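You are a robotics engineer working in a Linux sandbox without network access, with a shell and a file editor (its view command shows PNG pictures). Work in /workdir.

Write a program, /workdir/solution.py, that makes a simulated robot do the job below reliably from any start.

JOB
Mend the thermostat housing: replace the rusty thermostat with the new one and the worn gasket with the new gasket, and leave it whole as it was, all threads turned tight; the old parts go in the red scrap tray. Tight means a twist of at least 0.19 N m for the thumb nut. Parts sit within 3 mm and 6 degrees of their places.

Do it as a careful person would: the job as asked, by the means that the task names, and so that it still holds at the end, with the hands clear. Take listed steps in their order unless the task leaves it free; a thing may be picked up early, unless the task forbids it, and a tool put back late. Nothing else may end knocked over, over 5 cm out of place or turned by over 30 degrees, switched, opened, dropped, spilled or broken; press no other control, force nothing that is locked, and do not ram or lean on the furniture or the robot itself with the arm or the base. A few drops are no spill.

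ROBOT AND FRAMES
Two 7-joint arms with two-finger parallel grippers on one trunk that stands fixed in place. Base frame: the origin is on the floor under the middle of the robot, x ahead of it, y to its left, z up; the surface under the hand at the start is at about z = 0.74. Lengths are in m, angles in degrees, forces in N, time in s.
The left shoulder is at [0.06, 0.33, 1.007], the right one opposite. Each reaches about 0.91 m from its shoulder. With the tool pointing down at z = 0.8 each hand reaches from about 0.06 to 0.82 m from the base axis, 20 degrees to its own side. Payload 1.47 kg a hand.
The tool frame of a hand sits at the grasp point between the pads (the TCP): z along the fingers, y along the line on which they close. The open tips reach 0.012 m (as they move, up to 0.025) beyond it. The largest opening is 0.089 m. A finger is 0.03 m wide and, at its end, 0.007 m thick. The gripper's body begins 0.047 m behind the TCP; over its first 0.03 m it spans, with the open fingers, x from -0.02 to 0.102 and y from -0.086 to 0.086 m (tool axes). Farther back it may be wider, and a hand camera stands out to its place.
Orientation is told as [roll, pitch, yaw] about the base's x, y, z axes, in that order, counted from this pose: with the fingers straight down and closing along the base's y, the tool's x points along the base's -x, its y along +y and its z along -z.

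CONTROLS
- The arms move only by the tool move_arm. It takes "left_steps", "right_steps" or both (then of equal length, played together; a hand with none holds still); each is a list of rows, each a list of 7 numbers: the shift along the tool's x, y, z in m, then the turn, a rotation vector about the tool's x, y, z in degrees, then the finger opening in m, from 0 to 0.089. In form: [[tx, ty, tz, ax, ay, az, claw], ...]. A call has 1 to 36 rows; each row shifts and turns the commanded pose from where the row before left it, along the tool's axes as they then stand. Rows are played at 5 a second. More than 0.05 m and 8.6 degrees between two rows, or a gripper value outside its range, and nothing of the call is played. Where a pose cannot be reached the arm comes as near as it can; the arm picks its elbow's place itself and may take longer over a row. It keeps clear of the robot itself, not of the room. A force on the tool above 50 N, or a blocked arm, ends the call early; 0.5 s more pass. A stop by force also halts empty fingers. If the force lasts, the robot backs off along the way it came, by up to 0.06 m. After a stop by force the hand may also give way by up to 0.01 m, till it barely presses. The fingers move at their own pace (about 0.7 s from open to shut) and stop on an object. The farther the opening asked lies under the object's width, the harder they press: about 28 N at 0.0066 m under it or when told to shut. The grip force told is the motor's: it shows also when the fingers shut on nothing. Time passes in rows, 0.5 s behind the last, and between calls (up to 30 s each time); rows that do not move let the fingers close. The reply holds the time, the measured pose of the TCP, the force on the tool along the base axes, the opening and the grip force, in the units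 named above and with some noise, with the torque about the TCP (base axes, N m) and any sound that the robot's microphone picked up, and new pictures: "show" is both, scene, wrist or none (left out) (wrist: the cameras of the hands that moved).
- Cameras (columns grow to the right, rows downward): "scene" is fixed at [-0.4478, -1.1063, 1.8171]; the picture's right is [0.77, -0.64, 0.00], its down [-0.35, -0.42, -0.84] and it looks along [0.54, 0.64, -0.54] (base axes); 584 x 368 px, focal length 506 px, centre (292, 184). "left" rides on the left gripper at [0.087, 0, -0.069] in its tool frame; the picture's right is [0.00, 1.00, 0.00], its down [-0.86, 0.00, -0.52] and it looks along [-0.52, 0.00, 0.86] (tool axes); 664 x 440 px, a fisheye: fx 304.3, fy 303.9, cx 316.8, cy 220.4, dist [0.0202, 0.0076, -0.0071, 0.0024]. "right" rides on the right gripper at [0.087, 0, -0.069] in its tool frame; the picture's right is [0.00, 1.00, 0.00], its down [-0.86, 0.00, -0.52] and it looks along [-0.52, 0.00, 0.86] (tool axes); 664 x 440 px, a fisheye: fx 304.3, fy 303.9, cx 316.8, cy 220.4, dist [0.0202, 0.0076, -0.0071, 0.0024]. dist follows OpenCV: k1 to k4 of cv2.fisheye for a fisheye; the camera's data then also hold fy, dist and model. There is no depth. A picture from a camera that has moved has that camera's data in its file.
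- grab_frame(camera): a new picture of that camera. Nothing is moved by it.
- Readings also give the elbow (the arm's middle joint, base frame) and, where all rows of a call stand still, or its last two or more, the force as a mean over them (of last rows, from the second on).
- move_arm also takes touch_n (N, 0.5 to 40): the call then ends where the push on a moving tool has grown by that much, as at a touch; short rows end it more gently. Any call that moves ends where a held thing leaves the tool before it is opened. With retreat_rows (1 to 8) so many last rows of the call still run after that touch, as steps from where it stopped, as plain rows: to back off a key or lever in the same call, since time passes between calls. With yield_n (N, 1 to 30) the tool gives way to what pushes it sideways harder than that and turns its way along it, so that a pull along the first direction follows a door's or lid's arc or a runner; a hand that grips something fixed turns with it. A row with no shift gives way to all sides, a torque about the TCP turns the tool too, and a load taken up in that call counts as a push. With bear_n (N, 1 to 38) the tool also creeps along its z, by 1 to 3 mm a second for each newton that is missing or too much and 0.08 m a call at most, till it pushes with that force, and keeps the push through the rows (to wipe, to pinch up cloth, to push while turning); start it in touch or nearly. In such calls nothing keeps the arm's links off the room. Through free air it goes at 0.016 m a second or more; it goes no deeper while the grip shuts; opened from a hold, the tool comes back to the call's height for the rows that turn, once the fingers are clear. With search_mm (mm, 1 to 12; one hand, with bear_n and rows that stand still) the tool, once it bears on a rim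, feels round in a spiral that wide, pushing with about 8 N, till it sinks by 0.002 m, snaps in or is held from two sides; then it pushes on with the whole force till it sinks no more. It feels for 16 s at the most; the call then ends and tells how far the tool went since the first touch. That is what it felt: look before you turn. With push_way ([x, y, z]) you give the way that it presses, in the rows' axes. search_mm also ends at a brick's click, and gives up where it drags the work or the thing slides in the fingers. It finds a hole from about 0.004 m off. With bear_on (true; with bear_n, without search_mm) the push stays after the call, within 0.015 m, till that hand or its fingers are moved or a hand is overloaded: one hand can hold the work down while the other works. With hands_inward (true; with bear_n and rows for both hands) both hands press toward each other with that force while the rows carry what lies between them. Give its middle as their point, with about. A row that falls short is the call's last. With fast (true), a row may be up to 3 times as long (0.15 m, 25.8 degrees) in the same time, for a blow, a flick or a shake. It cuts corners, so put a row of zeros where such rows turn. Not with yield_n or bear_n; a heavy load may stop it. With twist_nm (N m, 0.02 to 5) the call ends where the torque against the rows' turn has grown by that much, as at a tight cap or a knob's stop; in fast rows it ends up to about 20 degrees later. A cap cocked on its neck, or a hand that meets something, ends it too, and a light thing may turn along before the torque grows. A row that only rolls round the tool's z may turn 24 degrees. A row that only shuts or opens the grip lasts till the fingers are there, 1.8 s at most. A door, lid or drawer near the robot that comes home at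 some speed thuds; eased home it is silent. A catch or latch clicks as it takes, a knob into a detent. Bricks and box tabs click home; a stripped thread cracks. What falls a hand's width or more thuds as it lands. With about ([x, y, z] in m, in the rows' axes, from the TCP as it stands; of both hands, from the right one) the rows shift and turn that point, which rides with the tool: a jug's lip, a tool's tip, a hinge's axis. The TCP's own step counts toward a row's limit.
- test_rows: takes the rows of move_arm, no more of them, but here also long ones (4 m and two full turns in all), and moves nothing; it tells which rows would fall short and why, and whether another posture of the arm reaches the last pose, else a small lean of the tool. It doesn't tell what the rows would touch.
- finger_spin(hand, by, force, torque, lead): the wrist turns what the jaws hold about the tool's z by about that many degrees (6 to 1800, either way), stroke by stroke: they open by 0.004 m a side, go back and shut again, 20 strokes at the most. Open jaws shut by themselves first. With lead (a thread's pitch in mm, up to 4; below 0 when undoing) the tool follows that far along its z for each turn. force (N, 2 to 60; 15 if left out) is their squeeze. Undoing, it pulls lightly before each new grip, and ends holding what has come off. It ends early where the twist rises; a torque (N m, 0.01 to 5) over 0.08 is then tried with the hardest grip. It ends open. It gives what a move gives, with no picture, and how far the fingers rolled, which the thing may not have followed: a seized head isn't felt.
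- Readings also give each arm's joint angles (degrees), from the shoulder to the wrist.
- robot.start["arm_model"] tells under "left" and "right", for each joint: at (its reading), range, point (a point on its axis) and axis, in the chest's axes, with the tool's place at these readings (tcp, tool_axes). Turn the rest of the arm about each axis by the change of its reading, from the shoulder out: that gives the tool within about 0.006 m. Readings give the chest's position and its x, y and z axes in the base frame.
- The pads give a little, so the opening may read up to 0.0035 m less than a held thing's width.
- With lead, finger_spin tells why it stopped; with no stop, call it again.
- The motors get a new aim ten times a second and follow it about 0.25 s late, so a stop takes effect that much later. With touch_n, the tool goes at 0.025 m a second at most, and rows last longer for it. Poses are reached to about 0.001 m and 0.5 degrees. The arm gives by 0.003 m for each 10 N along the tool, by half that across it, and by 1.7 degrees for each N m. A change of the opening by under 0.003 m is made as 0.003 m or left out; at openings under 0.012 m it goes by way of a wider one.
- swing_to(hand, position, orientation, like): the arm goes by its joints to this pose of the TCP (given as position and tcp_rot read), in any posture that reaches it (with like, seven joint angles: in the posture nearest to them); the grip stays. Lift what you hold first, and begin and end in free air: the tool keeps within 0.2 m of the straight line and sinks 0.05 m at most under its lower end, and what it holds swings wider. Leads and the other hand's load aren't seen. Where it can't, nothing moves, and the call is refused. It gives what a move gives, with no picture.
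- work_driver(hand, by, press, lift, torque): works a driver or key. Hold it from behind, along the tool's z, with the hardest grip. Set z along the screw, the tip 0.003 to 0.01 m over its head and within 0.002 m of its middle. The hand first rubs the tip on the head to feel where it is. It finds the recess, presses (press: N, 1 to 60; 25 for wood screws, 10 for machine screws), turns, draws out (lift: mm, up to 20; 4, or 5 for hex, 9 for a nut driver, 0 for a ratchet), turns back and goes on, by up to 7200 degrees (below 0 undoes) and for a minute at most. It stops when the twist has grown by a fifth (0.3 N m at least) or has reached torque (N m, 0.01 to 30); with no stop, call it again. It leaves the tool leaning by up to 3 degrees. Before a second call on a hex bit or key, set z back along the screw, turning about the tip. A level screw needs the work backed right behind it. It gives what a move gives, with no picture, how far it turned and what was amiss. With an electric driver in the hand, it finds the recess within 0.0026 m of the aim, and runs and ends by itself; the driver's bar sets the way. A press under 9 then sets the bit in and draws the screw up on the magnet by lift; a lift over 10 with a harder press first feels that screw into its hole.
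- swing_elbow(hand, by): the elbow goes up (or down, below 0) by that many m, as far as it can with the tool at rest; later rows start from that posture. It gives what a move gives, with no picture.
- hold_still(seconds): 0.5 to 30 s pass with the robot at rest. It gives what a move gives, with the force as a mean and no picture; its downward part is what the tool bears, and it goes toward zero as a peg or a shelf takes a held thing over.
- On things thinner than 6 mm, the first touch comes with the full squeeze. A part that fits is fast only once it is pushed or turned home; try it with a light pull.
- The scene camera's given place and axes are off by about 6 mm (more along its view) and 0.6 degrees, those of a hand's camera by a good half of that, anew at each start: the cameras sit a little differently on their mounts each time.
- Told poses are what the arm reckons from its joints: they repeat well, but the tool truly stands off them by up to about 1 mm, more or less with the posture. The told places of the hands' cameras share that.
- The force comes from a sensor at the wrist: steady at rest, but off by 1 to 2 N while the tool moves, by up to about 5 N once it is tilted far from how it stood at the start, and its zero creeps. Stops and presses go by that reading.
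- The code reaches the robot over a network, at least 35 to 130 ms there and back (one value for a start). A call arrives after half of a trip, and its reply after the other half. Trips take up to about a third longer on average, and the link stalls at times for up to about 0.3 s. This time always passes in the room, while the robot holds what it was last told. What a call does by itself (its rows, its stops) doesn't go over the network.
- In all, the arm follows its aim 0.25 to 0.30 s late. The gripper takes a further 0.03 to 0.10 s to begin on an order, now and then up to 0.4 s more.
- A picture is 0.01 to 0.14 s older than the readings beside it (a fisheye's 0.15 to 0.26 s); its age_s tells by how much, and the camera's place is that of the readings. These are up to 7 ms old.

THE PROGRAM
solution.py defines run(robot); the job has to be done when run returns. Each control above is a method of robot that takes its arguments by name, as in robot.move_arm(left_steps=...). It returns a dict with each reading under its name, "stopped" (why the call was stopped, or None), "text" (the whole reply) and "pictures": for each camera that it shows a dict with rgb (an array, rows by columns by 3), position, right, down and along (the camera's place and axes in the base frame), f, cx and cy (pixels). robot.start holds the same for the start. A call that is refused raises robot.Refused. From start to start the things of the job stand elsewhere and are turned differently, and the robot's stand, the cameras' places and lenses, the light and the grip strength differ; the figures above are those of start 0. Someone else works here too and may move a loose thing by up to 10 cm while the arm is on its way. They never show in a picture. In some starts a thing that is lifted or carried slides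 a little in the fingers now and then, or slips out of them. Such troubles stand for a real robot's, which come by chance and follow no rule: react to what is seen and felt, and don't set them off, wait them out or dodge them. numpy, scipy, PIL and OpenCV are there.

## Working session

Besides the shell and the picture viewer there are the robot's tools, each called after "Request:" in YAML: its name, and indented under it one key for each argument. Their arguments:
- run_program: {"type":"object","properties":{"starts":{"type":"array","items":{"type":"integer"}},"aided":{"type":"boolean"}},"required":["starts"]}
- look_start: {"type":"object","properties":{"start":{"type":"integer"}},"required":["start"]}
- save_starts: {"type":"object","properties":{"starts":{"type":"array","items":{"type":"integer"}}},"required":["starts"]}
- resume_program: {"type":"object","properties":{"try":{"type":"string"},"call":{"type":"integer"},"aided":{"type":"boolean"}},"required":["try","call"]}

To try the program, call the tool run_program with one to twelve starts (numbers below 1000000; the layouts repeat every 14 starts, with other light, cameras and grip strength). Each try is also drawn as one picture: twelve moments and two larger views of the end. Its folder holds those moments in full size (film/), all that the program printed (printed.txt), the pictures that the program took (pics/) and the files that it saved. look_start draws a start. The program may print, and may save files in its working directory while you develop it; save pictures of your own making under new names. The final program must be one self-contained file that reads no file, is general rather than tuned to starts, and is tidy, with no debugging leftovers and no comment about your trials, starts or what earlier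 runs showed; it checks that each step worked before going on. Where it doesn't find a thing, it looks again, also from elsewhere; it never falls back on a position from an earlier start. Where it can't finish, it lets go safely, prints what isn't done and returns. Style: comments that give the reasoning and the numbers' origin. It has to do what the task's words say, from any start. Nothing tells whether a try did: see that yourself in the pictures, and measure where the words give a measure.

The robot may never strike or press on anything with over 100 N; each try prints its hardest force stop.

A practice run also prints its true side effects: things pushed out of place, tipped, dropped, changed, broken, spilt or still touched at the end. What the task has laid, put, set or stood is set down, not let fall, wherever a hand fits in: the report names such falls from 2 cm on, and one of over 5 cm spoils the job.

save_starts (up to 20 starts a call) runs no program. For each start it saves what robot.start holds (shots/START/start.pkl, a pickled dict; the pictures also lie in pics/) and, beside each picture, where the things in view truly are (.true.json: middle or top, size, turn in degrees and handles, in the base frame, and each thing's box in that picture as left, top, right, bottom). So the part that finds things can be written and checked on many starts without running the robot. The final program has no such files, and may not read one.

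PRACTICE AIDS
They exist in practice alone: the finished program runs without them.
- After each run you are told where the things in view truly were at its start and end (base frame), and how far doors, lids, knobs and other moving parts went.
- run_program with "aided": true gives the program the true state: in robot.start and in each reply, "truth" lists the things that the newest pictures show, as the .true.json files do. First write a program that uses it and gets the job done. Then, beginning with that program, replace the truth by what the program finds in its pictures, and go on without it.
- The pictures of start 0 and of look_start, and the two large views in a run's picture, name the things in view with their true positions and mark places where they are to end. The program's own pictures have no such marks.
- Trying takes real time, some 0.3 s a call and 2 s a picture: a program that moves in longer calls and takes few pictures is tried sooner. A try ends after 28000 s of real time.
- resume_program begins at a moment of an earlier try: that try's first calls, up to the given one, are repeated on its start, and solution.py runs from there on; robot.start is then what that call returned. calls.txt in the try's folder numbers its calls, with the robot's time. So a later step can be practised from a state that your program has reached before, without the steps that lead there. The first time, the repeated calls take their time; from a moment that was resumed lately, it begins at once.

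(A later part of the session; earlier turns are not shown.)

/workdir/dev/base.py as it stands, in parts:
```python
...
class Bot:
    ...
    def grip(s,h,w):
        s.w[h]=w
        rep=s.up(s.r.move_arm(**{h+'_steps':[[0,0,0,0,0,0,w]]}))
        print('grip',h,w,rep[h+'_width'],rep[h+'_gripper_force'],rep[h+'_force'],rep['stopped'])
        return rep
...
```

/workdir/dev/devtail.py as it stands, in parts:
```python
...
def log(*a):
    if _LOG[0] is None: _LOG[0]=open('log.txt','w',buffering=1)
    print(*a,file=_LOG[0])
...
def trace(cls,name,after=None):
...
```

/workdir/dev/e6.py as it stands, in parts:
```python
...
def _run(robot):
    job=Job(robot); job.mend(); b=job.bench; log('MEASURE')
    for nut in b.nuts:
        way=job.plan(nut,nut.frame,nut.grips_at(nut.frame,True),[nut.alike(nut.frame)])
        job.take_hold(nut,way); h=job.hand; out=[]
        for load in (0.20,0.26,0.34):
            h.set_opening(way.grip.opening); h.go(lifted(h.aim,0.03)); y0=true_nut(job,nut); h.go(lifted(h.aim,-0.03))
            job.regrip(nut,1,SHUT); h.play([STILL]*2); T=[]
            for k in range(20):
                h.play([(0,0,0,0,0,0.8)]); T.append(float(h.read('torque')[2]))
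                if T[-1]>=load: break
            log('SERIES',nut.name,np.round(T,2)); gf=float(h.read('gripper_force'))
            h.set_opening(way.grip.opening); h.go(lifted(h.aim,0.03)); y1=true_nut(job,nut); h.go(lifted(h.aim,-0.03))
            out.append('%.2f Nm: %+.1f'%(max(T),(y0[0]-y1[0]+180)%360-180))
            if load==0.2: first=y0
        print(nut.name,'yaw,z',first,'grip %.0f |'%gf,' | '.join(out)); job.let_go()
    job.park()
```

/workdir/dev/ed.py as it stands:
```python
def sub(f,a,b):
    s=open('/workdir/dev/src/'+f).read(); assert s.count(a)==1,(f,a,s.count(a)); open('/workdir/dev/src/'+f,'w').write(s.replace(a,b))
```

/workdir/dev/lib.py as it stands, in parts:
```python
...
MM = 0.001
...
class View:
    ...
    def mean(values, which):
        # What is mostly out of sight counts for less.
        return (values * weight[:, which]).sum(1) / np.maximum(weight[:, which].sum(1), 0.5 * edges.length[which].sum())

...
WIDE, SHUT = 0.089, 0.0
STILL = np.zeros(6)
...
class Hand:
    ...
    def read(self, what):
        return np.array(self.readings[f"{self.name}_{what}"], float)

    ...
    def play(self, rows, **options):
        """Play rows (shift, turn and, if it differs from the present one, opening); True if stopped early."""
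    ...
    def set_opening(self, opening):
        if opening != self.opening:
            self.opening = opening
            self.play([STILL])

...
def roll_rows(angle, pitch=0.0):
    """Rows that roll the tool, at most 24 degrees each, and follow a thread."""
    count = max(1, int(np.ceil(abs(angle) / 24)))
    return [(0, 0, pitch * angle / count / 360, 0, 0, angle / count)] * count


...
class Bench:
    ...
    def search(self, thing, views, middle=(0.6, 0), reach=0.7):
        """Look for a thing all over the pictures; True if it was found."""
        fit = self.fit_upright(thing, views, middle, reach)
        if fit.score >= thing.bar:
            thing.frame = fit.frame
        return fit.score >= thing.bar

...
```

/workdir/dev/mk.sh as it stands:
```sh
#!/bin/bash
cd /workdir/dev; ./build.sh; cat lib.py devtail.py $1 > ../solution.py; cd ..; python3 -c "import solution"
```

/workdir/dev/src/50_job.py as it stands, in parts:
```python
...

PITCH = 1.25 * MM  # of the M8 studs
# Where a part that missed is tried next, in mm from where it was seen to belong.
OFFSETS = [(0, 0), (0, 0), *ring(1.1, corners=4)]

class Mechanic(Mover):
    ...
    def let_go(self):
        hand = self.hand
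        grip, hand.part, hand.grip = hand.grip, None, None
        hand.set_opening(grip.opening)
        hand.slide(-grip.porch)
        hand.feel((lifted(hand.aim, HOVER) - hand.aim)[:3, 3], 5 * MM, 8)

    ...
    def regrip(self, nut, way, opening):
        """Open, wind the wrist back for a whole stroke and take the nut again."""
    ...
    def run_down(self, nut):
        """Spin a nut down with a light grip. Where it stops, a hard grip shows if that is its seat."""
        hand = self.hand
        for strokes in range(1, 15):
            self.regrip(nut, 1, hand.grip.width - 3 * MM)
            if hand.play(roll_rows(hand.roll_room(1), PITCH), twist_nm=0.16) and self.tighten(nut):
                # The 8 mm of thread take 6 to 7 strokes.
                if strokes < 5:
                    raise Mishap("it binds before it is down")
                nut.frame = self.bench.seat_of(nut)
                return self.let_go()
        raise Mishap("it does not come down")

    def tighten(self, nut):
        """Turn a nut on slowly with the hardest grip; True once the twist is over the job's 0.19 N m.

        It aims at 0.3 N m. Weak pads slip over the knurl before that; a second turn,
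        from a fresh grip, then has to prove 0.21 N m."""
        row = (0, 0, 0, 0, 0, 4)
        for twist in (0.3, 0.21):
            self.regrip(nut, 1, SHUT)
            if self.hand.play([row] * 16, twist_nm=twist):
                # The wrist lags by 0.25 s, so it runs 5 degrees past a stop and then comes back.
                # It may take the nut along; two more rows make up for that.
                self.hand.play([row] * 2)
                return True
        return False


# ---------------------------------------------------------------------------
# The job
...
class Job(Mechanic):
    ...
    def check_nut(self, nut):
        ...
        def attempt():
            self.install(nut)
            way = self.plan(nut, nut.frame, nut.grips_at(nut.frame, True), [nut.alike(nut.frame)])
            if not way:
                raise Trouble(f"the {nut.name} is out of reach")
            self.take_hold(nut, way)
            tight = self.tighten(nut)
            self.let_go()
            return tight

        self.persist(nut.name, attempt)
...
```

Request:
run_program:
  starts: [312,313,314,315,316,317,318,319,320,321,322,323]
  aided: true

```text
start 312: the program ran to its end; ended at 898 s after 552 calls; force stops 0; side effects: none; picture: runs/036_start312/film.png
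truly, at the start (base frame, m): new thermostat middle [0.485, 0.088, 0.763], turned -166.0 degrees; new gasket middle [0.628, -0.265, 0.757], turned -63.0 degrees; water outlet middle [0.6, 0.17, 0.855], turned -90.0 degrees; thumb nut middle [0.595, 0.224, 0.834], turned -90.0 degrees; thumb nut middle [0.595, 0.116, 0.834], turned -90.0 degrees; worn gasket middle [0.595, 0.17, 0.81], turned -90.0 degrees; red scrap tray top [0.562, 0.42, 0.744], turned -50.0 degrees; drilled block middle [0.575, -0.04, 0.756], turned -90.0 degrees; belt pulley middle [0.467, -0.23, 0.749], turned -92.0 degrees; ribbed board middle [0.652, -0.212, 0.748], turned -67.0 degrees
truly, at the end (base frame, m): new gasket middle [0.596, 0.17, 0.81], turned -90.0 degrees; water outlet middle [0.599, 0.17, 0.855], turned -90.0 degrees; thumb nut middle [0.595, 0.224, 0.834], turned -7.0 degrees; thumb nut middle [0.595, 0.116, 0.834], turned 11.0 degrees; rusty thermostat middle [0.493, 0.454, 0.767], turned -79.0 degrees; worn gasket middle [0.581, 0.399, 0.75], turned -51.0 degrees; red scrap tray top [0.562, 0.42, 0.744], turned -50.0 degrees; red scrap tray middle [0.562, 0.42, 0.752], turned -50.0 degrees; belt pulley middle [0.467, -0.23, 0.749], turned -92.0 degrees
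The housing is mended.
left thumb nut yaw,z (-3.0, 834.0) grip 27 | 0.22 Nm: +1.0 | 0.23 Nm: +2.0 | 0.31 Nm: +2.0
right thumb nut yaw,z (13.0, 834.0) grip 28 | 0.22 Nm: +0.0 | 0.26 Nm: +0.0 | 0.35 Nm: +2.0

start 313: the program ran to its end; ended at 903 s after 530 calls; force stops 0; side effects: none; picture: runs/036_start313/film.png
truly, at the start (base frame, m): new thermostat middle [0.611, -0.225, 0.763], turned -79.0 degrees; new gasket middle [0.596, -0.473, 0.757], turned 90.0 degrees; water outlet middle [0.55, -0.03, 0.855], turned -90.0 degrees; thumb nut middle [0.545, 0.024, 0.834], turned -90.0 degrees; thumb nut middle [0.545, -0.084, 0.834], turned -90.0 degrees; worn gasket middle [0.545, -0.03, 0.81], turned -90.0 degrees; red scrap tray top [0.61, 0.244, 0.744], turned -72.0 degrees; drilled block middle [0.525, -0.24, 0.756], turned -90.0 degrees
truly, at the end (base frame, m): new gasket middle [0.545, -0.03, 0.81], turned 90.0 degrees; water outlet middle [0.55, -0.03, 0.855], turned -90.0 degrees; thumb nut middle [0.545, 0.024, 0.834], turned 110.0 degrees; thumb nut middle [0.545, -0.084, 0.834], turned 12.0 degrees; rusty thermostat middle [0.603, 0.168, 0.767], turned -72.0 degrees; worn gasket middle [0.602, 0.271, 0.75], turned 108.0 degrees; red scrap tray top [0.61, 0.244, 0.744], turned -72.0 degrees; belt pulley middle [0.417, -0.43, 0.749], turned -92.0 degrees; ribbed board middle [0.555, -0.416, 0.748], turned -60.0 degrees
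left thumb nut: the fingers missed it; trying again
The housing is mended.
left thumb nut yaw,z (110.0, 834.0) grip 28 | 0.20 Nm: +0.0 | 0.28 Nm: +0.0 | 0.39 Nm: +0.0
right thumb nut yaw,z (14.0, 834.0) grip 28 | 0.22 Nm: +1.0 | 0.26 Nm: +0.0 | 0.35 Nm: +1.0

start 314: the program ran to its end; ended at 1006 s after 547 calls; force stops 0; side effects: none; picture: runs/036_start314/film.png
truly, at the start (base frame, m): new thermostat middle [0.466, 0.053, 0.763], turned 147.0 degrees; new gasket middle [0.678, -0.242, 0.757], turned 103.0 degrees; water outlet middle [0.65, 0.17, 0.855], turned -90.0 degrees; thumb nut middle [0.645, 0.224, 0.834], turned -90.0 degrees; thumb nut middle [0.645, 0.116, 0.834], turned -90.0 degrees; worn gasket middle [0.645, 0.17, 0.81], turned -90.0 degrees; red scrap tray top [0.751, 0.452, 0.744], turned -121.0 degrees; belt pulley middle [0.517, -0.23, 0.749], turned -92.0 degrees
truly, at the end (base frame, m): new gasket middle [0.645, 0.17, 0.81], turned -90.0 degrees; water outlet middle [0.65, 0.17, 0.855], turned -90.0 degrees; thumb nut middle [0.645, 0.224, 0.834], turned -117.0 degrees; thumb nut middle [0.645, 0.116, 0.834], turned 11.0 degrees; rusty thermostat middle [0.76, 0.527, 0.767], turned -1.0 degrees; worn gasket middle [0.742, 0.422, 0.75], turned -121.0 degrees; red scrap tray top [0.751, 0.452, 0.744], turned -121.0 degrees
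The housing is mended.
left thumb nut yaw,z (-115.0, 834.0) grip 28 | 0.23 Nm: +0.0 | 0.30 Nm: +0.0 | 0.35 Nm: +2.0
right thumb nut yaw,z (13.0, 834.0) grip 28 | 0.25 Nm: +0.0 | 0.26 Nm: +0.0 | 0.36 Nm: +2.0

start 315: the program ran to its end; ended at 1418 s after 718 calls; force stops 0; side effects: none; picture: runs/036_start315/film.png
truly, at the start (base frame, m): new thermostat middle [0.501, 0.038, 0.763], turned 118.0 degrees; new gasket middle [0.761, -0.246, 0.757], turned 158.0 degrees; water outlet middle [0.65, 0.17, 0.855], turned -90.0 degrees; thumb nut middle [0.645, 0.224, 0.834], turned -90.0 degrees; thumb nut middle [0.645, 0.116, 0.834], turned -90.0 degrees; worn gasket middle [0.645, 0.17, 0.81], turned -90.0 degrees; red scrap tray top [0.76, 0.404, 0.744], turned -112.0 degrees; belt pulley middle [0.517, -0.23, 0.749], turned -92.0 degrees; drilled block middle [0.625, -0.04, 0.756], turned -90.0 degrees
truly, at the end (base frame, m): new gasket middle [0.645, 0.17, 0.81], turned -90.0 degrees; water outlet middle [0.649, 0.171, 0.855], turned -90.0 degrees; thumb nut middle [0.645, 0.224, 0.834], turned -100.0 degrees; thumb nut middle [0.645, 0.116, 0.834], turned -2.0 degrees; rusty thermostat middle [0.758, 0.48, 0.767], turned -22.0 degrees; worn gasket middle [0.757, 0.373, 0.75], turned -112.0 degrees; red scrap tray top [0.76, 0.404, 0.744], turned -112.0 degrees
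water outlet: it slipped out of the fingers; trying again
right thumb nut: it slipped out of the fingers; trying again
right thumb nut: the fingers missed it; trying again
The housing is mended.
left thumb nut yaw,z (-97.0, 834.0) grip 22 | 0.20 Nm: +0.0 | 0.28 Nm: +1.0 | 0.33 Nm: +2.0
right thumb nut yaw,z (0.0, 834.0) grip 22 | 0.24 Nm: +0.0 | 0.29 Nm: +0.0 | 0.30 Nm: +2.0

start 316: the program ran to its end; ended at 953 s after 546 calls; force stops 0; side effects: none; picture: runs/036_start316/film.png
truly, at the start (base frame, m): new thermostat middle [0.41, -0.083, 0.763], turned -2.0 degrees; new gasket middle [0.734, -0.363, 0.755], turned -59.0 degrees; water outlet middle [0.6, 0.07, 0.855], turned -90.0 degrees; thumb nut middle [0.595, 0.124, 0.834], turned -90.0 degrees; thumb nut middle [0.595, 0.016, 0.834], turned -90.0 degrees; worn gasket middle [0.595, 0.07, 0.81], turned -90.0 degrees; red scrap tray top [0.602, 0.318, 0.744], turned -77.0 degrees; drilled block middle [0.575, -0.14, 0.756], turned -90.0 degrees; belt pulley middle [0.467, -0.33, 0.749], turned -92.0 degrees
truly, at the end (base frame, m): new gasket middle [0.595, 0.07, 0.81], turned -90.0 degrees; water outlet middle [0.6, 0.07, 0.855], turned -90.0 degrees; thumb nut middle [0.595, 0.124, 0.834], turned -2.0 degrees; thumb nut middle [0.595, 0.016, 0.834], turned 49.0 degrees; rusty thermostat middle [0.59, 0.243, 0.767], turned -77.0 degrees; worn gasket middle [0.596, 0.346, 0.75], turned -77.0 degrees; belt pulley middle [0.467, -0.33, 0.749], turned -92.0 degrees
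The housing is mended.
left thumb nut yaw,z (2.0, 834.0) grip 21 | 0.22 Nm: +0.0 | 0.27 Nm: +1.0 | 0.32 Nm: +3.0
right thumb nut yaw,z (53.0, 834.0) grip 22 | 0.24 Nm: +0.0 | 0.27 Nm: +1.0 | 0.29 Nm: +3.0

start 317: the program ran to its end; ended at 990 s after 586 calls; force stops 0; side effects: none; picture: runs/036_start317/film.png
truly, at the start (base frame, m): new thermostat middle [0.485, -0.355, 0.763], turned 122.0 degrees; new gasket middle [0.542, -0.5, 0.762], turned 105.0 degrees; water outlet middle [0.6, -0.03, 0.855], turned -90.0 degrees; thumb nut middle [0.595, 0.024, 0.834], turned -90.0 degrees; thumb nut middle [0.595, -0.084, 0.834], turned -90.0 degrees; worn gasket middle [0.595, -0.03, 0.81], turned -90.0 degrees; red scrap tray top [0.664, 0.199, 0.744], turned -54.0 degrees; drilled block middle [0.575, -0.24, 0.756], turned -90.0 degrees; belt pulley middle [0.495, -0.5, 0.749], turned -69.0 degrees
truly, at the end (base frame, m): new gasket middle [0.596, -0.029, 0.81], turned 90.0 degrees; water outlet middle [0.6, -0.03, 0.855], turned -90.0 degrees; thumb nut middle [0.595, 0.024, 0.834], turned 73.0 degrees; thumb nut middle [0.595, -0.084, 0.834], turned 32.0 degrees; rusty thermostat middle [0.681, 0.125, 0.767], turned -84.0 degrees; worn gasket middle [0.648, 0.221, 0.75], turned -54.0 degrees; red scrap tray top [0.664, 0.199, 0.744], turned -54.0 degrees; belt pulley middle [0.495, -0.499, 0.749], turned -69.0 degrees; ribbed board middle [0.597, -0.427, 0.748], turned -66.0 degrees
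The housing is mended.
left thumb nut yaw,z (77.0, 834.0) grip 21 | 0.20 Nm: +1.0 | 0.24 Nm: +2.0 | 0.28 Nm: +1.0
right thumb nut yaw,z (36.0, 834.0) grip 21 | 0.21 Nm: +1.0 | 0.28 Nm: +1.0 | 0.24 Nm: +2.0

start 318: the program ran to its end; ended at 927 s after 547 calls; force stops 0; side effects: none; picture: runs/036_start318/film.png
truly, at the start (base frame, m): new thermostat middle [0.799, 0.015, 0.763], turned 4.0 degrees; new gasket middle [0.737, -0.276, 0.762], turned -70.0 degrees; water outlet middle [0.7, 0.12, 0.855], turned -90.0 degrees; thumb nut middle [0.695, 0.174, 0.834], turned -90.0 degrees; thumb nut middle [0.695, 0.066, 0.834], turned -90.0 degrees; worn gasket middle [0.695, 0.12, 0.81], turned -90.0 degrees; red scrap tray top [0.638, 0.387, 0.744], turned -100.0 degrees
truly, at the end (base frame, m): new gasket middle [0.696, 0.119, 0.81], turned 90.0 degrees; water outlet middle [0.7, 0.121, 0.855], turned -90.0 degrees; thumb nut middle [0.695, 0.174, 0.834], turned -130.0 degrees; thumb nut middle [0.695, 0.066, 0.834], turned 35.0 degrees; rusty thermostat middle [0.655, 0.312, 0.767], turned -70.0 degrees; worn gasket middle [0.644, 0.416, 0.75], turned -100.0 degrees; red scrap tray top [0.638, 0.387, 0.744], turned -100.0 degrees
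new thermostat: it has been moved; trying again
The housing is mended.
left thumb nut yaw,z (-127.0, 834.0) grip 28 | 0.20 Nm: +0.0 | 0.26 Nm: +1.0 | 0.36 Nm: +2.0
right thumb nut yaw,z (36.0, 834.0) grip 28 | 0.30 Nm: +0.0 | 0.30 Nm: +0.0 | 0.35 Nm: +1.0

start 319: the program ran to its end; ended at 1081 s after 593 calls; force stops 0; side effects: none; picture: runs/036_start319/film.png
truly, at the start (base frame, m): new thermostat middle [0.426, -0.1, 0.763], turned -71.0 degrees; new gasket middle [0.556, -0.389, 0.757], turned 34.0 degrees; water outlet middle [0.6, 0.02, 0.855], turned -90.0 degrees; thumb nut middle [0.595, 0.074, 0.834], turned -90.0 degrees; thumb nut middle [0.595, -0.034, 0.834], turned -90.0 degrees; worn gasket middle [0.595, 0.02, 0.81], turned -90.0 degrees; red scrap tray top [0.484, 0.298, 0.744], turned -59.0 degrees; red scrap tray middle [0.484, 0.298, 0.752], turned -59.0 degrees; drilled block middle [0.575, -0.19, 0.756], turned -90.0 degrees
truly, at the end (base frame, m): new gasket middle [0.594, 0.02, 0.81], turned 90.0 degrees; water outlet middle [0.6, 0.021, 0.855], turned -90.0 degrees; thumb nut middle [0.595, 0.074, 0.834], turned 2.0 degrees; thumb nut middle [0.595, -0.034, 0.834], turned 118.0 degrees; rusty thermostat middle [0.474, 0.373, 0.767], turned -89.0 degrees; worn gasket middle [0.493, 0.271, 0.75], turned -59.0 degrees; red scrap tray top [0.484, 0.298, 0.744], turned -59.0 degrees; belt pulley middle [0.467, -0.38, 0.749], turned -92.0 degrees; red scrap tray middle [0.484, 0.298, 0.752], turned -59.0 degrees
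new thermostat: it slipped out of the fingers; trying again
new thermostat: it seems to be out of reach; trying again
The housing is mended.
left thumb nut yaw,z (3.0, 834.0) grip 28 | 0.21 Nm: +1.0 | 0.32 Nm: +0.0 | 0.34 Nm: +0.0
right thumb nut yaw,z (123.0, 834.0) grip 28 | 0.33 Nm: +1.0 | 0.32 Nm: +1.0 | 0.32 Nm: +3.0

start 320: the program ran to its end; ended at 898 s after 540 calls; force stops 0; side effects: none; picture: runs/036_start320/film.png
truly, at the start (base frame, m): new thermostat middle [0.449, 0.012, 0.763], turned -144.0 degrees; new gasket middle [0.802, -0.242, 0.757], turned 39.0 degrees; water outlet middle [0.7, 0.17, 0.855], turned -90.0 degrees; thumb nut middle [0.695, 0.224, 0.834], turned -90.0 degrees; thumb nut middle [0.695, 0.116, 0.834], turned -90.0 degrees; worn gasket middle [0.695, 0.17, 0.81], turned -90.0 degrees; red scrap tray top [0.643, 0.434, 0.744], turned -104.0 degrees
truly, at the end (base frame, m): new gasket middle [0.695, 0.169, 0.81], turned 90.0 degrees; water outlet middle [0.7, 0.17, 0.855], turned -90.0 degrees; thumb nut middle [0.695, 0.224, 0.834], turned -117.0 degrees; thumb nut middle [0.695, 0.116, 0.834], turned 8.0 degrees; rusty thermostat middle [0.69, 0.493, 0.767], turned -74.0 degrees; worn gasket middle [0.645, 0.405, 0.75], turned -104.0 degrees; red scrap tray top [0.643, 0.434, 0.744], turned -104.0 degrees
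The housing is mended.
left thumb nut yaw,z (-116.0, 834.0) grip 28 | 0.22 Nm: +0.0 | 0.30 Nm: +0.0 | 0.34 Nm: +1.0
right thumb nut yaw,z (10.0, 834.0) grip 28 | 0.20 Nm: +0.0 | 0.27 Nm: +1.0 | 0.36 Nm: +1.0

start 321: the program ran to its end; ended at 901 s after 531 calls; force stops 0; side effects: none; picture: runs/036_start321/film.png
truly, at the start (base frame, m): new thermostat middle [0.501, -0.192, 0.763], turned -157.0 degrees; new gasket middle [0.612, -0.436, 0.758], turned 137.0 degrees; water outlet middle [0.65, -0.03, 0.855], turned -90.0 degrees; thumb nut middle [0.645, 0.024, 0.834], turned -90.0 degrees; thumb nut middle [0.645, -0.084, 0.834], turned -90.0 degrees; worn gasket middle [0.645, -0.03, 0.81], turned -90.0 degrees; red scrap tray top [0.575, 0.235, 0.744], turned -75.0 degrees
truly, at the end (base frame, m): new thermostat middle [0.645, -0.03, 0.798], turned -90.0 degrees; new gasket middle [0.645, -0.031, 0.81], turned 90.0 degrees; water outlet middle [0.65, -0.03, 0.855], turned -90.0 degrees; thumb nut middle [0.645, 0.024, 0.834], turned 85.0 degrees; thumb nut middle [0.645, -0.084, 0.834], turned 41.0 degrees; rusty thermostat middle [0.586, 0.31, 0.767], turned -106.0 degrees; worn gasket middle [0.584, 0.206, 0.75], turned -76.0 degrees; red scrap tray top [0.575, 0.235, 0.744], turned -75.0 degrees; belt pulley middle [0.517, -0.43, 0.749], turned -92.0 degrees
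The housing is mended.
left thumb nut yaw,z (88.0, 834.0) grip 28 | 0.26 Nm: +0.0 | 0.26 Nm: +1.0 | 0.33 Nm: +2.0
right thumb nut yaw,z (42.0, 834.0) grip 28 | 0.29 Nm: +0.0 | 0.33 Nm: +0.0 | 0.35 Nm: +1.0

start 322: the program ran to its end; ended at 853 s after 494 calls; force stops 0; side effects: none; picture: runs/036_start322/film.png
truly, at the start (base frame, m): new thermostat middle [0.439, -0.057, 0.763], turned 178.0 degrees; new gasket middle [0.487, -0.345, 0.746], turned -150.0 degrees; water outlet middle [0.65, 0.12, 0.855], turned -90.0 degrees; thumb nut middle [0.645, 0.174, 0.834], turned -90.0 degrees; thumb nut middle [0.645, 0.066, 0.834], turned -90.0 degrees; worn gasket middle [0.645, 0.12, 0.81], turned -90.0 degrees; red scrap tray top [0.567, 0.419, 0.744], turned -60.0 degrees
truly, at the end (base frame, m): new gasket middle [0.645, 0.119, 0.81], turned 90.0 degrees; water outlet middle [0.65, 0.12, 0.855], turned -90.0 degrees; thumb nut middle [0.645, 0.174, 0.834], turned -11.0 degrees; thumb nut middle [0.645, 0.066, 0.834], turned 89.0 degrees; rusty thermostat middle [0.533, 0.48, 0.767], turned -90.0 degrees; worn gasket middle [0.582, 0.394, 0.75], turned -60.0 degrees; red scrap tray top [0.567, 0.419, 0.744], turned -60.0 degrees; belt pulley middle [0.393, -0.318, 0.749], turned -71.0 degrees; red scrap tray middle [0.567, 0.419, 0.752], turned -60.0 degrees; ribbed board middle [0.499, -0.25, 0.748], turned -69.0 degrees
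The housing is mended.
left thumb nut yaw,z (-10.0, 834.0) grip 28 | 0.21 Nm: +0.0 | 0.36 Nm: +0.0 | 0.38 Nm: +1.0
right thumb nut yaw,z (90.0, 834.0) grip 28 | 0.31 Nm: +0.0 | 0.34 Nm: +1.0 | 0.34 Nm: +0.0

start 323: the program ran to its end; ended at 955 s after 569 calls; force stops 0; side effects: none; picture: runs/036_start323/film.png
truly, at the start (base frame, m): new thermostat middle [0.668, -0.269, 0.763], turned -130.0 degrees; new gasket middle [0.605, -0.451, 0.758], turned 163.0 degrees; water outlet middle [0.6, -0.03, 0.855], turned -90.0 degrees; thumb nut middle [0.595, 0.024, 0.834], turned -90.0 degrees; thumb nut middle [0.595, -0.084, 0.834], turned -90.0 degrees; worn gasket middle [0.595, -0.03, 0.81], turned -90.0 degrees; red scrap tray top [0.586, 0.217, 0.744], turned -69.0 degrees; drilled block middle [0.575, -0.24, 0.756], turned -90.0 degrees; belt pulley middle [0.467, -0.43, 0.749], turned -92.0 degrees; red scrap tray middle [0.586, 0.217, 0.752], turned -69.0 degrees; ribbed board middle [0.597, -0.393, 0.748], turned -92.0 degrees
truly, at the end (base frame, m): new gasket middle [0.595, -0.03, 0.81], turned 90.0 degrees; water outlet middle [0.6, -0.03, 0.855], turned -90.0 degrees; thumb nut middle [0.595, 0.024, 0.834], turned 102.0 degrees; thumb nut middle [0.595, -0.084, 0.834], turned 92.0 degrees; rusty thermostat middle [0.639, 0.164, 0.767], turned -69.0 degrees; worn gasket middle [0.578, 0.244, 0.75], turned -70.0 degrees; red scrap tray top [0.586, 0.217, 0.744], turned -69.0 degrees; belt pulley middle [0.467, -0.43, 0.749], turned -92.0 degrees
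left thumb nut: the fingers missed it; trying again
The housing is mended.
left thumb nut yaw,z (106.0, 834.0) grip 28 | 0.26 Nm: +2.0 | 0.29 Nm: +1.0 | 0.34 Nm: +1.0
right thumb nut yaw,z (95.0, 834.0) grip 28 | 0.26 Nm: +0.0 | 0.29 Nm: +0.0 | 0.29 Nm: +3.0
```

```bash
cd /workdir/runs; for s in 312 313 314 315 316 317 318 319 320 321 322 323; do echo "== $s"; python3 - <<EOF
import re
L=open('036_start$s/log.txt').read().split('\n')
m=next(i for i,l in enumerate(L) if l.startswith('MEASURE'))
for i,l in enumerate(L[:m]):
    if l.startswith('TIGHTEN'):
        out=[];j=i+1
        while L[j].startswith('  '):
            r=re.search(r'^\s+\d+\s+[\d.]+ . (\d+)r .* a\[([^\]]*)\] (\S*) ->.*rot\[([^\]]*)\] w([\d.]+).* T(-?[\d.]+) J7 (-?\d+) ?(STOP stopped in row \d+)?',L[j])
            if r and (r[1] in('16','2')) and float(r[5])<30: out.append('%sr%s T%s y%.1f'%(r[1],'' if not r[8] else '/'+r[8].split()[-1],r[6],float(r[4].split()[2])))
            j+=1
        print('  ',l[8:13],' ; '.join(out))
for l in L[m:]:
    if l.startswith('SERIES'): print('     ',l[7:12],l[l.index('['):])
EOF
done
```

```text
== 312
   left  16r/6 T-0.24 y-57.2 ; 2r T0.25 y-64.5
   right 16r/3 T-0.18 y-64.7 ; 2r T0.24 y-71.7
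   left  16r/3 T-0.20 y-39.4 ; 2r T0.21 y-46.2
   right 16r/2 T-0.19 y-45.7 ; 2r T0.24 y-53.0
      left  [0.15 0.17 0.13 0.18 0.22]
      left  [0.23 0.16 0.23 0.13 0.22 0.17 0.14 0.22 0.18 0.16 0.09 0.19 0.14 0.1  0.13 0.13 0.11 0.12 0.1  0.13]
      left  [0.19 0.31 0.25 0.27 0.27 0.27 0.25 0.18 0.17 0.22 0.17 0.12 0.22 0.19 0.17 0.14 0.12 0.14 0.12 0.12]
      right [0.22]
      right [0.08 0.22 0.25 0.26]
      right [0.19 0.17 0.21 0.2  0.15 0.28 0.28 0.32 0.35]
== 313
   left  16r/4 T-0.18 y-77.6 ; 2r T0.34 y-84.4
   right 16r/9 T-0.18 y-107.2 ; 2r T0.34 y-114.2
   left  16r/3 T-0.21 y-59.6 ; 2r T0.29 y-66.4
   right 16r/3 T-0.16 y-66.0 ; 2r T0.31 y-73.0
      left  [0.2]
      left  [0.16 0.28]
      left  [0.2  0.39]
      right [0.22]
      right [0.2  0.23 0.25 0.24 0.26]
      right [0.18 0.23 0.25 0.25 0.25 0.28 0.32 0.32 0.32 0.35]
== 314
   left  16r/4 T-0.18 y-54.3 ; 2r T0.26 y-61.5
   right 16r/9 T-0.15 y-87.7 ; 2r T0.26 y-94.9
   left  16r T0.22 y-95.1 ; 16r/4 T-0.18 y-38.7 ; 2r T0.17 y-46.0
   right 16r/3 T-0.16 y-46.4 ; 2r T0.25 y-53.6
      left  [0.13 0.18 0.23]
      left  [0.16 0.3 ]
      left  [0.2  0.22 0.28 0.24 0.22 0.29 0.3  0.32 0.33 0.35]
      right [0.25]
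      right [0.17 0.17 0.22 0.23 0.19 0.26]
      right [0.2  0.21 0.21 0.2  0.23 0.25 0.29 0.33 0.3  0.28 0.36]
== 315
   left  16r/5 T-0.20 y-60.4 ; 2r T0.24 y-67.6
   right 16r/6 T-0.17 y-78.3 ; 2r T0.30 y-85.1
   left  16r T0.27 y-95.1 ; 16r/3 T-0.19 y-41.7 ; 2r T0.28 y-48.6
   right 16r/6 T-0.17 y-60.1 ; 2r T0.26 y-67.3
      left  [0.14 0.2 ]
      left  [0.21 0.22 0.22 0.21 0.24 0.28]
      left  [0.17 0.15 0.2  0.18 0.21 0.21 0.24 0.21 0.25 0.28 0.3  0.31 0.33 0.31 0.31 0.31 0.24 0.25 0.26 0.24]
      right [0.24]
      right [0.29]
      right [0.23 0.3  0.29 0.3  0.28 0.24 0.29 0.27 0.19 0.25 0.25 0.23 0.2  0.19 0.22 0.2  0.18 0.16 0.21 0.2 ]
== 316
   left  16r/3 T-0.21 y-56.4 ; 2r T0.22 y-63.4
   right 16r/7 T-0.23 y-92.8 ; 2r T0.25 y-99.9
   left  16r/5 T-0.15 y-58.3 ; 2r T0.18 y-65.3
   right 16r/2 T-0.19 y-53.2 ; 2r T0.24 y-60.7
      left  [0.22]
      left  [0.16 0.13 0.2  0.2  0.19 0.24 0.25 0.23 0.27]
      left  [0.17 0.14 0.17 0.2  0.21 0.16 0.2  0.24 0.24 0.26 0.3  0.25 0.24 0.27 0.32 0.28 0.26 0.26 0.25 0.25]
      right [0.24]
      right [0.16 0.22 0.25 0.27]
      right [0.16 0.26 0.25 0.25 0.29 0.27 0.29 0.26 0.24 0.28 0.29 0.15 0.27 0.25 0.22 0.21 0.19 0.26 0.2  0.23]
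== 317
   left  16r T0.22 y-70.0 ; 16r/4 T-0.13 y-2.6 ; 2r T0.18 y-9.7
   right 16r T0.21 y-72.8 ; 16r/2 T-0.13 y-3.1 ; 2r T0.16 y-10.6
   left  16r T0.15 y-51.8 ; 16r/5 T-0.15 y-4.2 ; 2r T0.21 y-11.6
   right 16r/3 T-0.15 y-3.3 ; 2r T0.17 y-10.4
      left  [0.19 0.2 ]
      left  [0.24 0.22 0.23 0.23 0.19 0.15 0.2  0.18 0.17 0.21 0.21 0.16 0.17 0.18 0.15 0.15 0.14 0.11 0.13 0.13]
      left  [0.18 0.2  0.25 0.24 0.28 0.2  0.17 0.21 0.15 0.18 0.16 0.2  0.17 0.18 0.16 0.14 0.17 0.14 0.15 0.14]
      right [0.13 0.16 0.17 0.21]
      right [0.08 0.07 0.11 0.1  0.13 0.13 0.13 0.13 0.19 0.21 0.15 0.21 0.19 0.22 0.23 0.28]
      right [0.13 0.06 0.08 0.09 0.1  0.12 0.13 0.15 0.15 0.16 0.19 0.17 0.24 0.22 0.23 0.23 0.24 0.2  0.22 0.19]
== 318
   left  16r/3 T-0.22 y-53.0 ; 2r T0.23 y-59.7
   right 16r/4 T-0.17 y-63.5 ; 2r T0.30 y-70.9
   left  16r/3 T-0.21 y-45.0 ; 2r T0.33 y-51.7
   right 16r/2 T-0.16 y-46.6 ; 2r T0.28 y-53.4
      left  [0.2]
      left  [0.21 0.16 0.18 0.18 0.2  0.2  0.22 0.26]
      left  [0.15 0.25 0.23 0.21 0.2  0.21 0.15 0.19 0.2  0.16 0.26 0.29 0.25 0.31 0.33 0.29 0.36]
      right [0.3]
      right [0.3]
      right [0.32 0.26 0.33 0.35]
== 319
   left  16r/3 T-0.26 y-67.5 ; 2r T0.33 y-74.3
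   right 16r/3 T-0.23 y-76.7 ; 2r T0.26 y-83.5
   left  16r/4 T-0.17 y-56.4 ; 2r T0.28 y-63.7
   right 16r/2 T-0.24 y-57.5 ; 2r T0.21 y-64.5
      left  [0.19 0.21]
      left  [0.32]
      left  [0.25 0.34]
      right [0.19 0.33]
      right [0.19 0.32]
      right [0.2  0.32 0.23 0.3  0.3  0.29 0.2  0.26 0.22 0.27 0.29 0.24 0.19 0.18 0.18 0.15 0.24 0.23 0.27 0.29]
== 320
   left  16r/3 T-0.22 y-51.9 ; 2r T0.33 y-58.7
   right 16r/4 T-0.18 y-62.1 ; 2r T0.35 y-68.9
   left  16r/3 T-0.29 y-36.1 ; 2r T0.34 y-42.7
   right 16r/3 T-0.23 y-46.3 ; 2r T0.34 y-52.9
      left  [0.22]
      left  [0.3]
      left  [0.18 0.25 0.25 0.3  0.31 0.33 0.32 0.34]
      right [0.2]
      right [0.16 0.22 0.17 0.17 0.16 0.21 0.23 0.23 0.24 0.24 0.27]
      right [0.14 0.19 0.19 0.15 0.2  0.21 0.16 0.26 0.23 0.25 0.27 0.29 0.3  0.32 0.36]
== 321
   left  16r/4 T-0.17 y-12.0 ; 2r T0.28 y-19.2
   right 16r/7 T-0.16 y-38.1 ; 2r T0.26 y-45.2
   left  16r T0.11 y-53.7 ; 16r/3 T-0.17 y6.0 ; 2r T0.29 y-1.2
   right 16r/6 T-0.13 y-17.4 ; 2r T0.29 y-24.2
      left  [0.18 0.26]
      left  [0.14 0.2  0.19 0.13 0.15 0.16 0.12 0.11 0.17 0.18 0.25 0.25 0.25 0.26]
      left  [0.19 0.23 0.18 0.16 0.15 0.15 0.12 0.16 0.18 0.22 0.19 0.19 0.22 0.28 0.26 0.31 0.27 0.3  0.33 0.32]
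      right [0.29]
      right [0.33]
      right [0.3  0.28 0.32 0.35]
== 322
   left  16r/4 T-0.28 y-60.4 ; 2r T0.36 y-67.2
   right 16r/3 T-0.22 y-65.4 ; 2r T0.27 y-72.0
   left  16r/3 T-0.33 y-41.0 ; 2r T0.44 y-47.5
   right 16r/3 T-0.24 y-49.4 ; 2r T0.34 y-56.0
      left  [0.1  0.21]
      left  [0.36]
      left  [0.1  0.27 0.33 0.38]
      right [0.16 0.31]
      right [0.34]
      right [0.34]
== 323
   left  16r/6 T-0.28 y-84.0 ; 2r T0.24 y-91.1
   right 16r/7 T-0.21 y-93.3 ; 2r T0.30 y-100.0
   left  16r/4 T-0.27 y-63.5 ; 2r T0.23 y-70.2
   right 16r/5 T-0.21 y-76.4 ; 2r T0.26 y-83.5
      left  [0.06 0.18 0.16 0.12 0.13 0.14 0.11 0.09 0.1  0.08 0.15 0.18 0.17 0.18 0.19 0.26]
      left  [0.17 0.18 0.2  0.21 0.23 0.13 0.23 0.29]
      left  [0.06 0.04 0.09 0.16 0.14 0.22 0.16 0.24 0.25 0.28 0.3  0.24 0.32 0.34]
      right [0.16 0.26]
      right [0.15 0.29]
      right [0.17 0.29 0.25 0.29 0.27 0.24 0.24 0.24 0.22 0.22 0.2  0.19 0.2  0.16 0.14 0.11 0.14 0.12 0.18 0.21]
```

```bash
cd /workdir/dev; cat ed.py; python3 - <<'EOF'
from ed import sub
f='src/50_job.py'
s=open(f).read()
a=s.index('    def tighten(self, nut):'); b=s.index('# -----',a)
s=s[:a]+'''    def tighten(self, nut):
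        """Turn a nut on with the hardest grip; gives the most twist that it bore, in N m.

        It aims at 0.3 N m; weak pads slip over the knurl before that. The twist is read at rest
        between short turns: after a stop by twist the lagging wrist would come back and undo the nut."""
        hand, most = self.hand, 0
        self.regrip(nut, 1, SHUT)
        for _ in range(32):
            hand.play(roll_rows(2))
            most = max(most, hand.read("torque")[2])
            if most > 0.3:
                break
        hand.set_opening(hand.grip.opening)
        return most - hand.read("torque")[2]  # open fingers show the sensor's zero


'''+s[b:]
s=s.replace('''twist_nm=0.16) and self.tighten(nut):''','''twist_nm=0.16) and self.tighten(nut) > 0.16:''')
s=s.replace('''            tight = self.tighten(nut)
            self.let_go()
            return tight
''','''            twist = self.tighten(nut)
            self.let_go()
            return twist > TIGHT
''')
s=s.replace('''PITCH = 1.25 * MM  # of the M8 studs
''','''PITCH = 1.25 * MM  # of the M8 studs
TIGHT = 0.21  # the job's 0.19 N m, and twice the noise of the reading
''')
open(f,'w').write(s)
EOF
diff src_bak5/50_job.py src/50_job.py; grep -n "torque\|twist" fake.py
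```

```text
def sub(f,a,b):
    s=open('/workdir/dev/src/'+f).read(); assert s.count(a)==1,(f,a,s.count(a)); open('/workdir/dev/src/'+f,'w').write(s.replace(a,b))
7a8
> TIGHT = 0.21  # the job's 0.19 N m, and twice the noise of the reading
257c258
<             if hand.play(roll_rows(hand.roll_room(1), PITCH), twist_nm=0.16) and self.tighten(nut):
---
>             if hand.play(roll_rows(hand.roll_room(1), PITCH), twist_nm=0.16) and self.tighten(nut) > 0.16:
266c267
<         """Turn a nut on slowly with the hardest grip; True once the twist is over the job's 0.19 N m.
---
>         """Turn a nut on with the hardest grip; gives the most twist that it bore, in N m.
268,278c269,279
<         It aims at 0.3 N m. Weak pads slip over the knurl before that; a second turn,
<         from a fresh grip, then has to prove 0.21 N m."""
<         row = (0, 0, 0, 0, 0, 4)
<         for twist in (0.3, 0.21):
<             self.regrip(nut, 1, SHUT)
<             if self.hand.play([row] * 16, twist_nm=twist):
<                 # The wrist lags by 0.25 s, so it runs 5 degrees past a stop and then comes back.
<                 # It may take the nut along; two more rows make up for that.
<                 self.hand.play([row] * 2)
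<                 return True
<         return False
---
>         It aims at 0.3 N m; weak pads slip over the knurl before that. The twist is read at rest
>         between short turns: after a stop by twist the lagging wrist would come back and undo the nut."""
>         hand, most = self.hand, 0
>         self.regrip(nut, 1, SHUT)
>         for _ in range(32):
>             hand.play(roll_rows(2))
>             most = max(most, hand.read("torque")[2])
>             if most > 0.3:
>                 break
>         hand.set_opening(hand.grip.opening)
>         return most - hand.read("torque")[2]  # open fingers show the sensor's zero
446c447
<             tight = self.tighten(nut)
---
>             twist = self.tighten(nut)
448c449
<             return tight
---
>             return twist > TIGHT
12:    h.readings[h.name+'_mean force']=np.zeros(3); h.readings[h.name+'_torque']=np.array([0,0,.3]); h.readings[h.name+'_width']=h.opening
18:    if o.get('twist_nm')==0.16: h.n=getattr(h,'n',0)+1; return h.n%7==0
19:    return 'twist_nm' in o
```

```bash
cd /workdir/runs; python3 - <<'EOF'
import re,glob,numpy as np
# sensor zero and noise with open fingers, upright
for f in sorted(glob.glob('036_*/log.txt')):
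    T=[float(r[2]) for l in open(f) if (r:=re.search(r' l 1r d\[0\. 0\. 0\.\] a\[0\. 0\. 0\.\].* w(3[345]\.\d) .* T(-?[\d.]+) J7',l))]
    print(f[:12],len(T),'mean %.3f sd %.3f min %.2f max %.2f'%(np.mean(T),np.std(T),min(T),max(T)))
EOF
grep -h "TEXT" 036_*/log.txt | sed 's/[0-9.]\+/N/g' | sort | uniq -c | sort -rn | head
```

```text
036_start312 77 mean -0.026 sd 0.014 min -0.05 max 0.00
036_start313 74 mean 0.001 sd 0.007 min -0.02 max 0.02
036_start314 78 mean 0.003 sd 0.010 min -0.02 max 0.06
036_start315 85 mean 0.004 sd 0.019 min -0.02 max 0.16
036_start316 74 mean -0.012 sd 0.010 min -0.03 max 0.01
036_start317 25 mean 0.002 sd 0.006 min -0.01 max 0.01
036_start318 77 mean 0.006 sd 0.007 min -0.01 max 0.02
036_start319 78 mean -0.006 sd 0.010 min -0.03 max 0.03
036_start320 77 mean -0.006 sd 0.007 min -0.02 max 0.01
036_start321 12 mean -0.002 sd 0.006 min -0.01 max 0.01
036_start322 77 mean -0.002 sd 0.010 min -0.02 max 0.06
036_start323 74 mean -0.024 sd 0.016 min -0.05 max 0.01
```

```bash
cd /workdir/dev; python3 - <<'EOF'
from ed import sub
sub('50_job.py','''        hand, most = self.hand, 0
        self.regrip(nut, 1, SHUT)
        for _ in range(32):
            hand.play(roll_rows(2))
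            most = max(most, hand.read("torque")[2])
            if most > 0.3:
                break
        hand.set_opening(hand.grip.opening)
        return most - hand.read("torque")[2]  # open fingers show the sensor's zero
''','''        hand, most = self.hand, 0
        hand.set_opening(hand.grip.opening)
        zero = hand.read("torque")[2]  # the sensor's zero creeps
        self.regrip(nut, 1, SHUT)
        for _ in range(32):
            hand.play(roll_rows(2))
            most = max(most, hand.read("torque")[2] - zero)
            if most > 0.3:
                break
        return most
''')
s=open('fake.py').read()
s=s.replace("np.array([0,0,.3])","np.array([0,0,.35*(h.opening==0)])"); open('fake.py','w').write(s)
s=open('e6.py').read()
s=s.replace("job.regrip(nut,1,SHUT); h.play([STILL]*2); T=[]","z=float(h.read('torque')[2]); job.regrip(nut,1,SHUT); h.play([STILL]*2); T=[]").replace("T.append(float(h.read('torque')[2]))","T.append(float(h.read('torque')[2])-z)")
s+='''
trace(_Job,'tighten',lambda s,r,nut:print('  tighten',nut.name,'%.2f'%r))
'''
open('e6.py','w').write(s)
EOF
./build.sh; awk 'length>120' src/*.py; time python3 fake.py 0 0 3 9 2>&1 | tail -8; ./mk.sh e6.py
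```

```text
start 0 ok 10.2s swings 42
start 3 ok 10.8s swings 43
start 9 ok 10.4s swings 41
real	0m32.356s
user	0m32.376s
sys	0m0.086s
```

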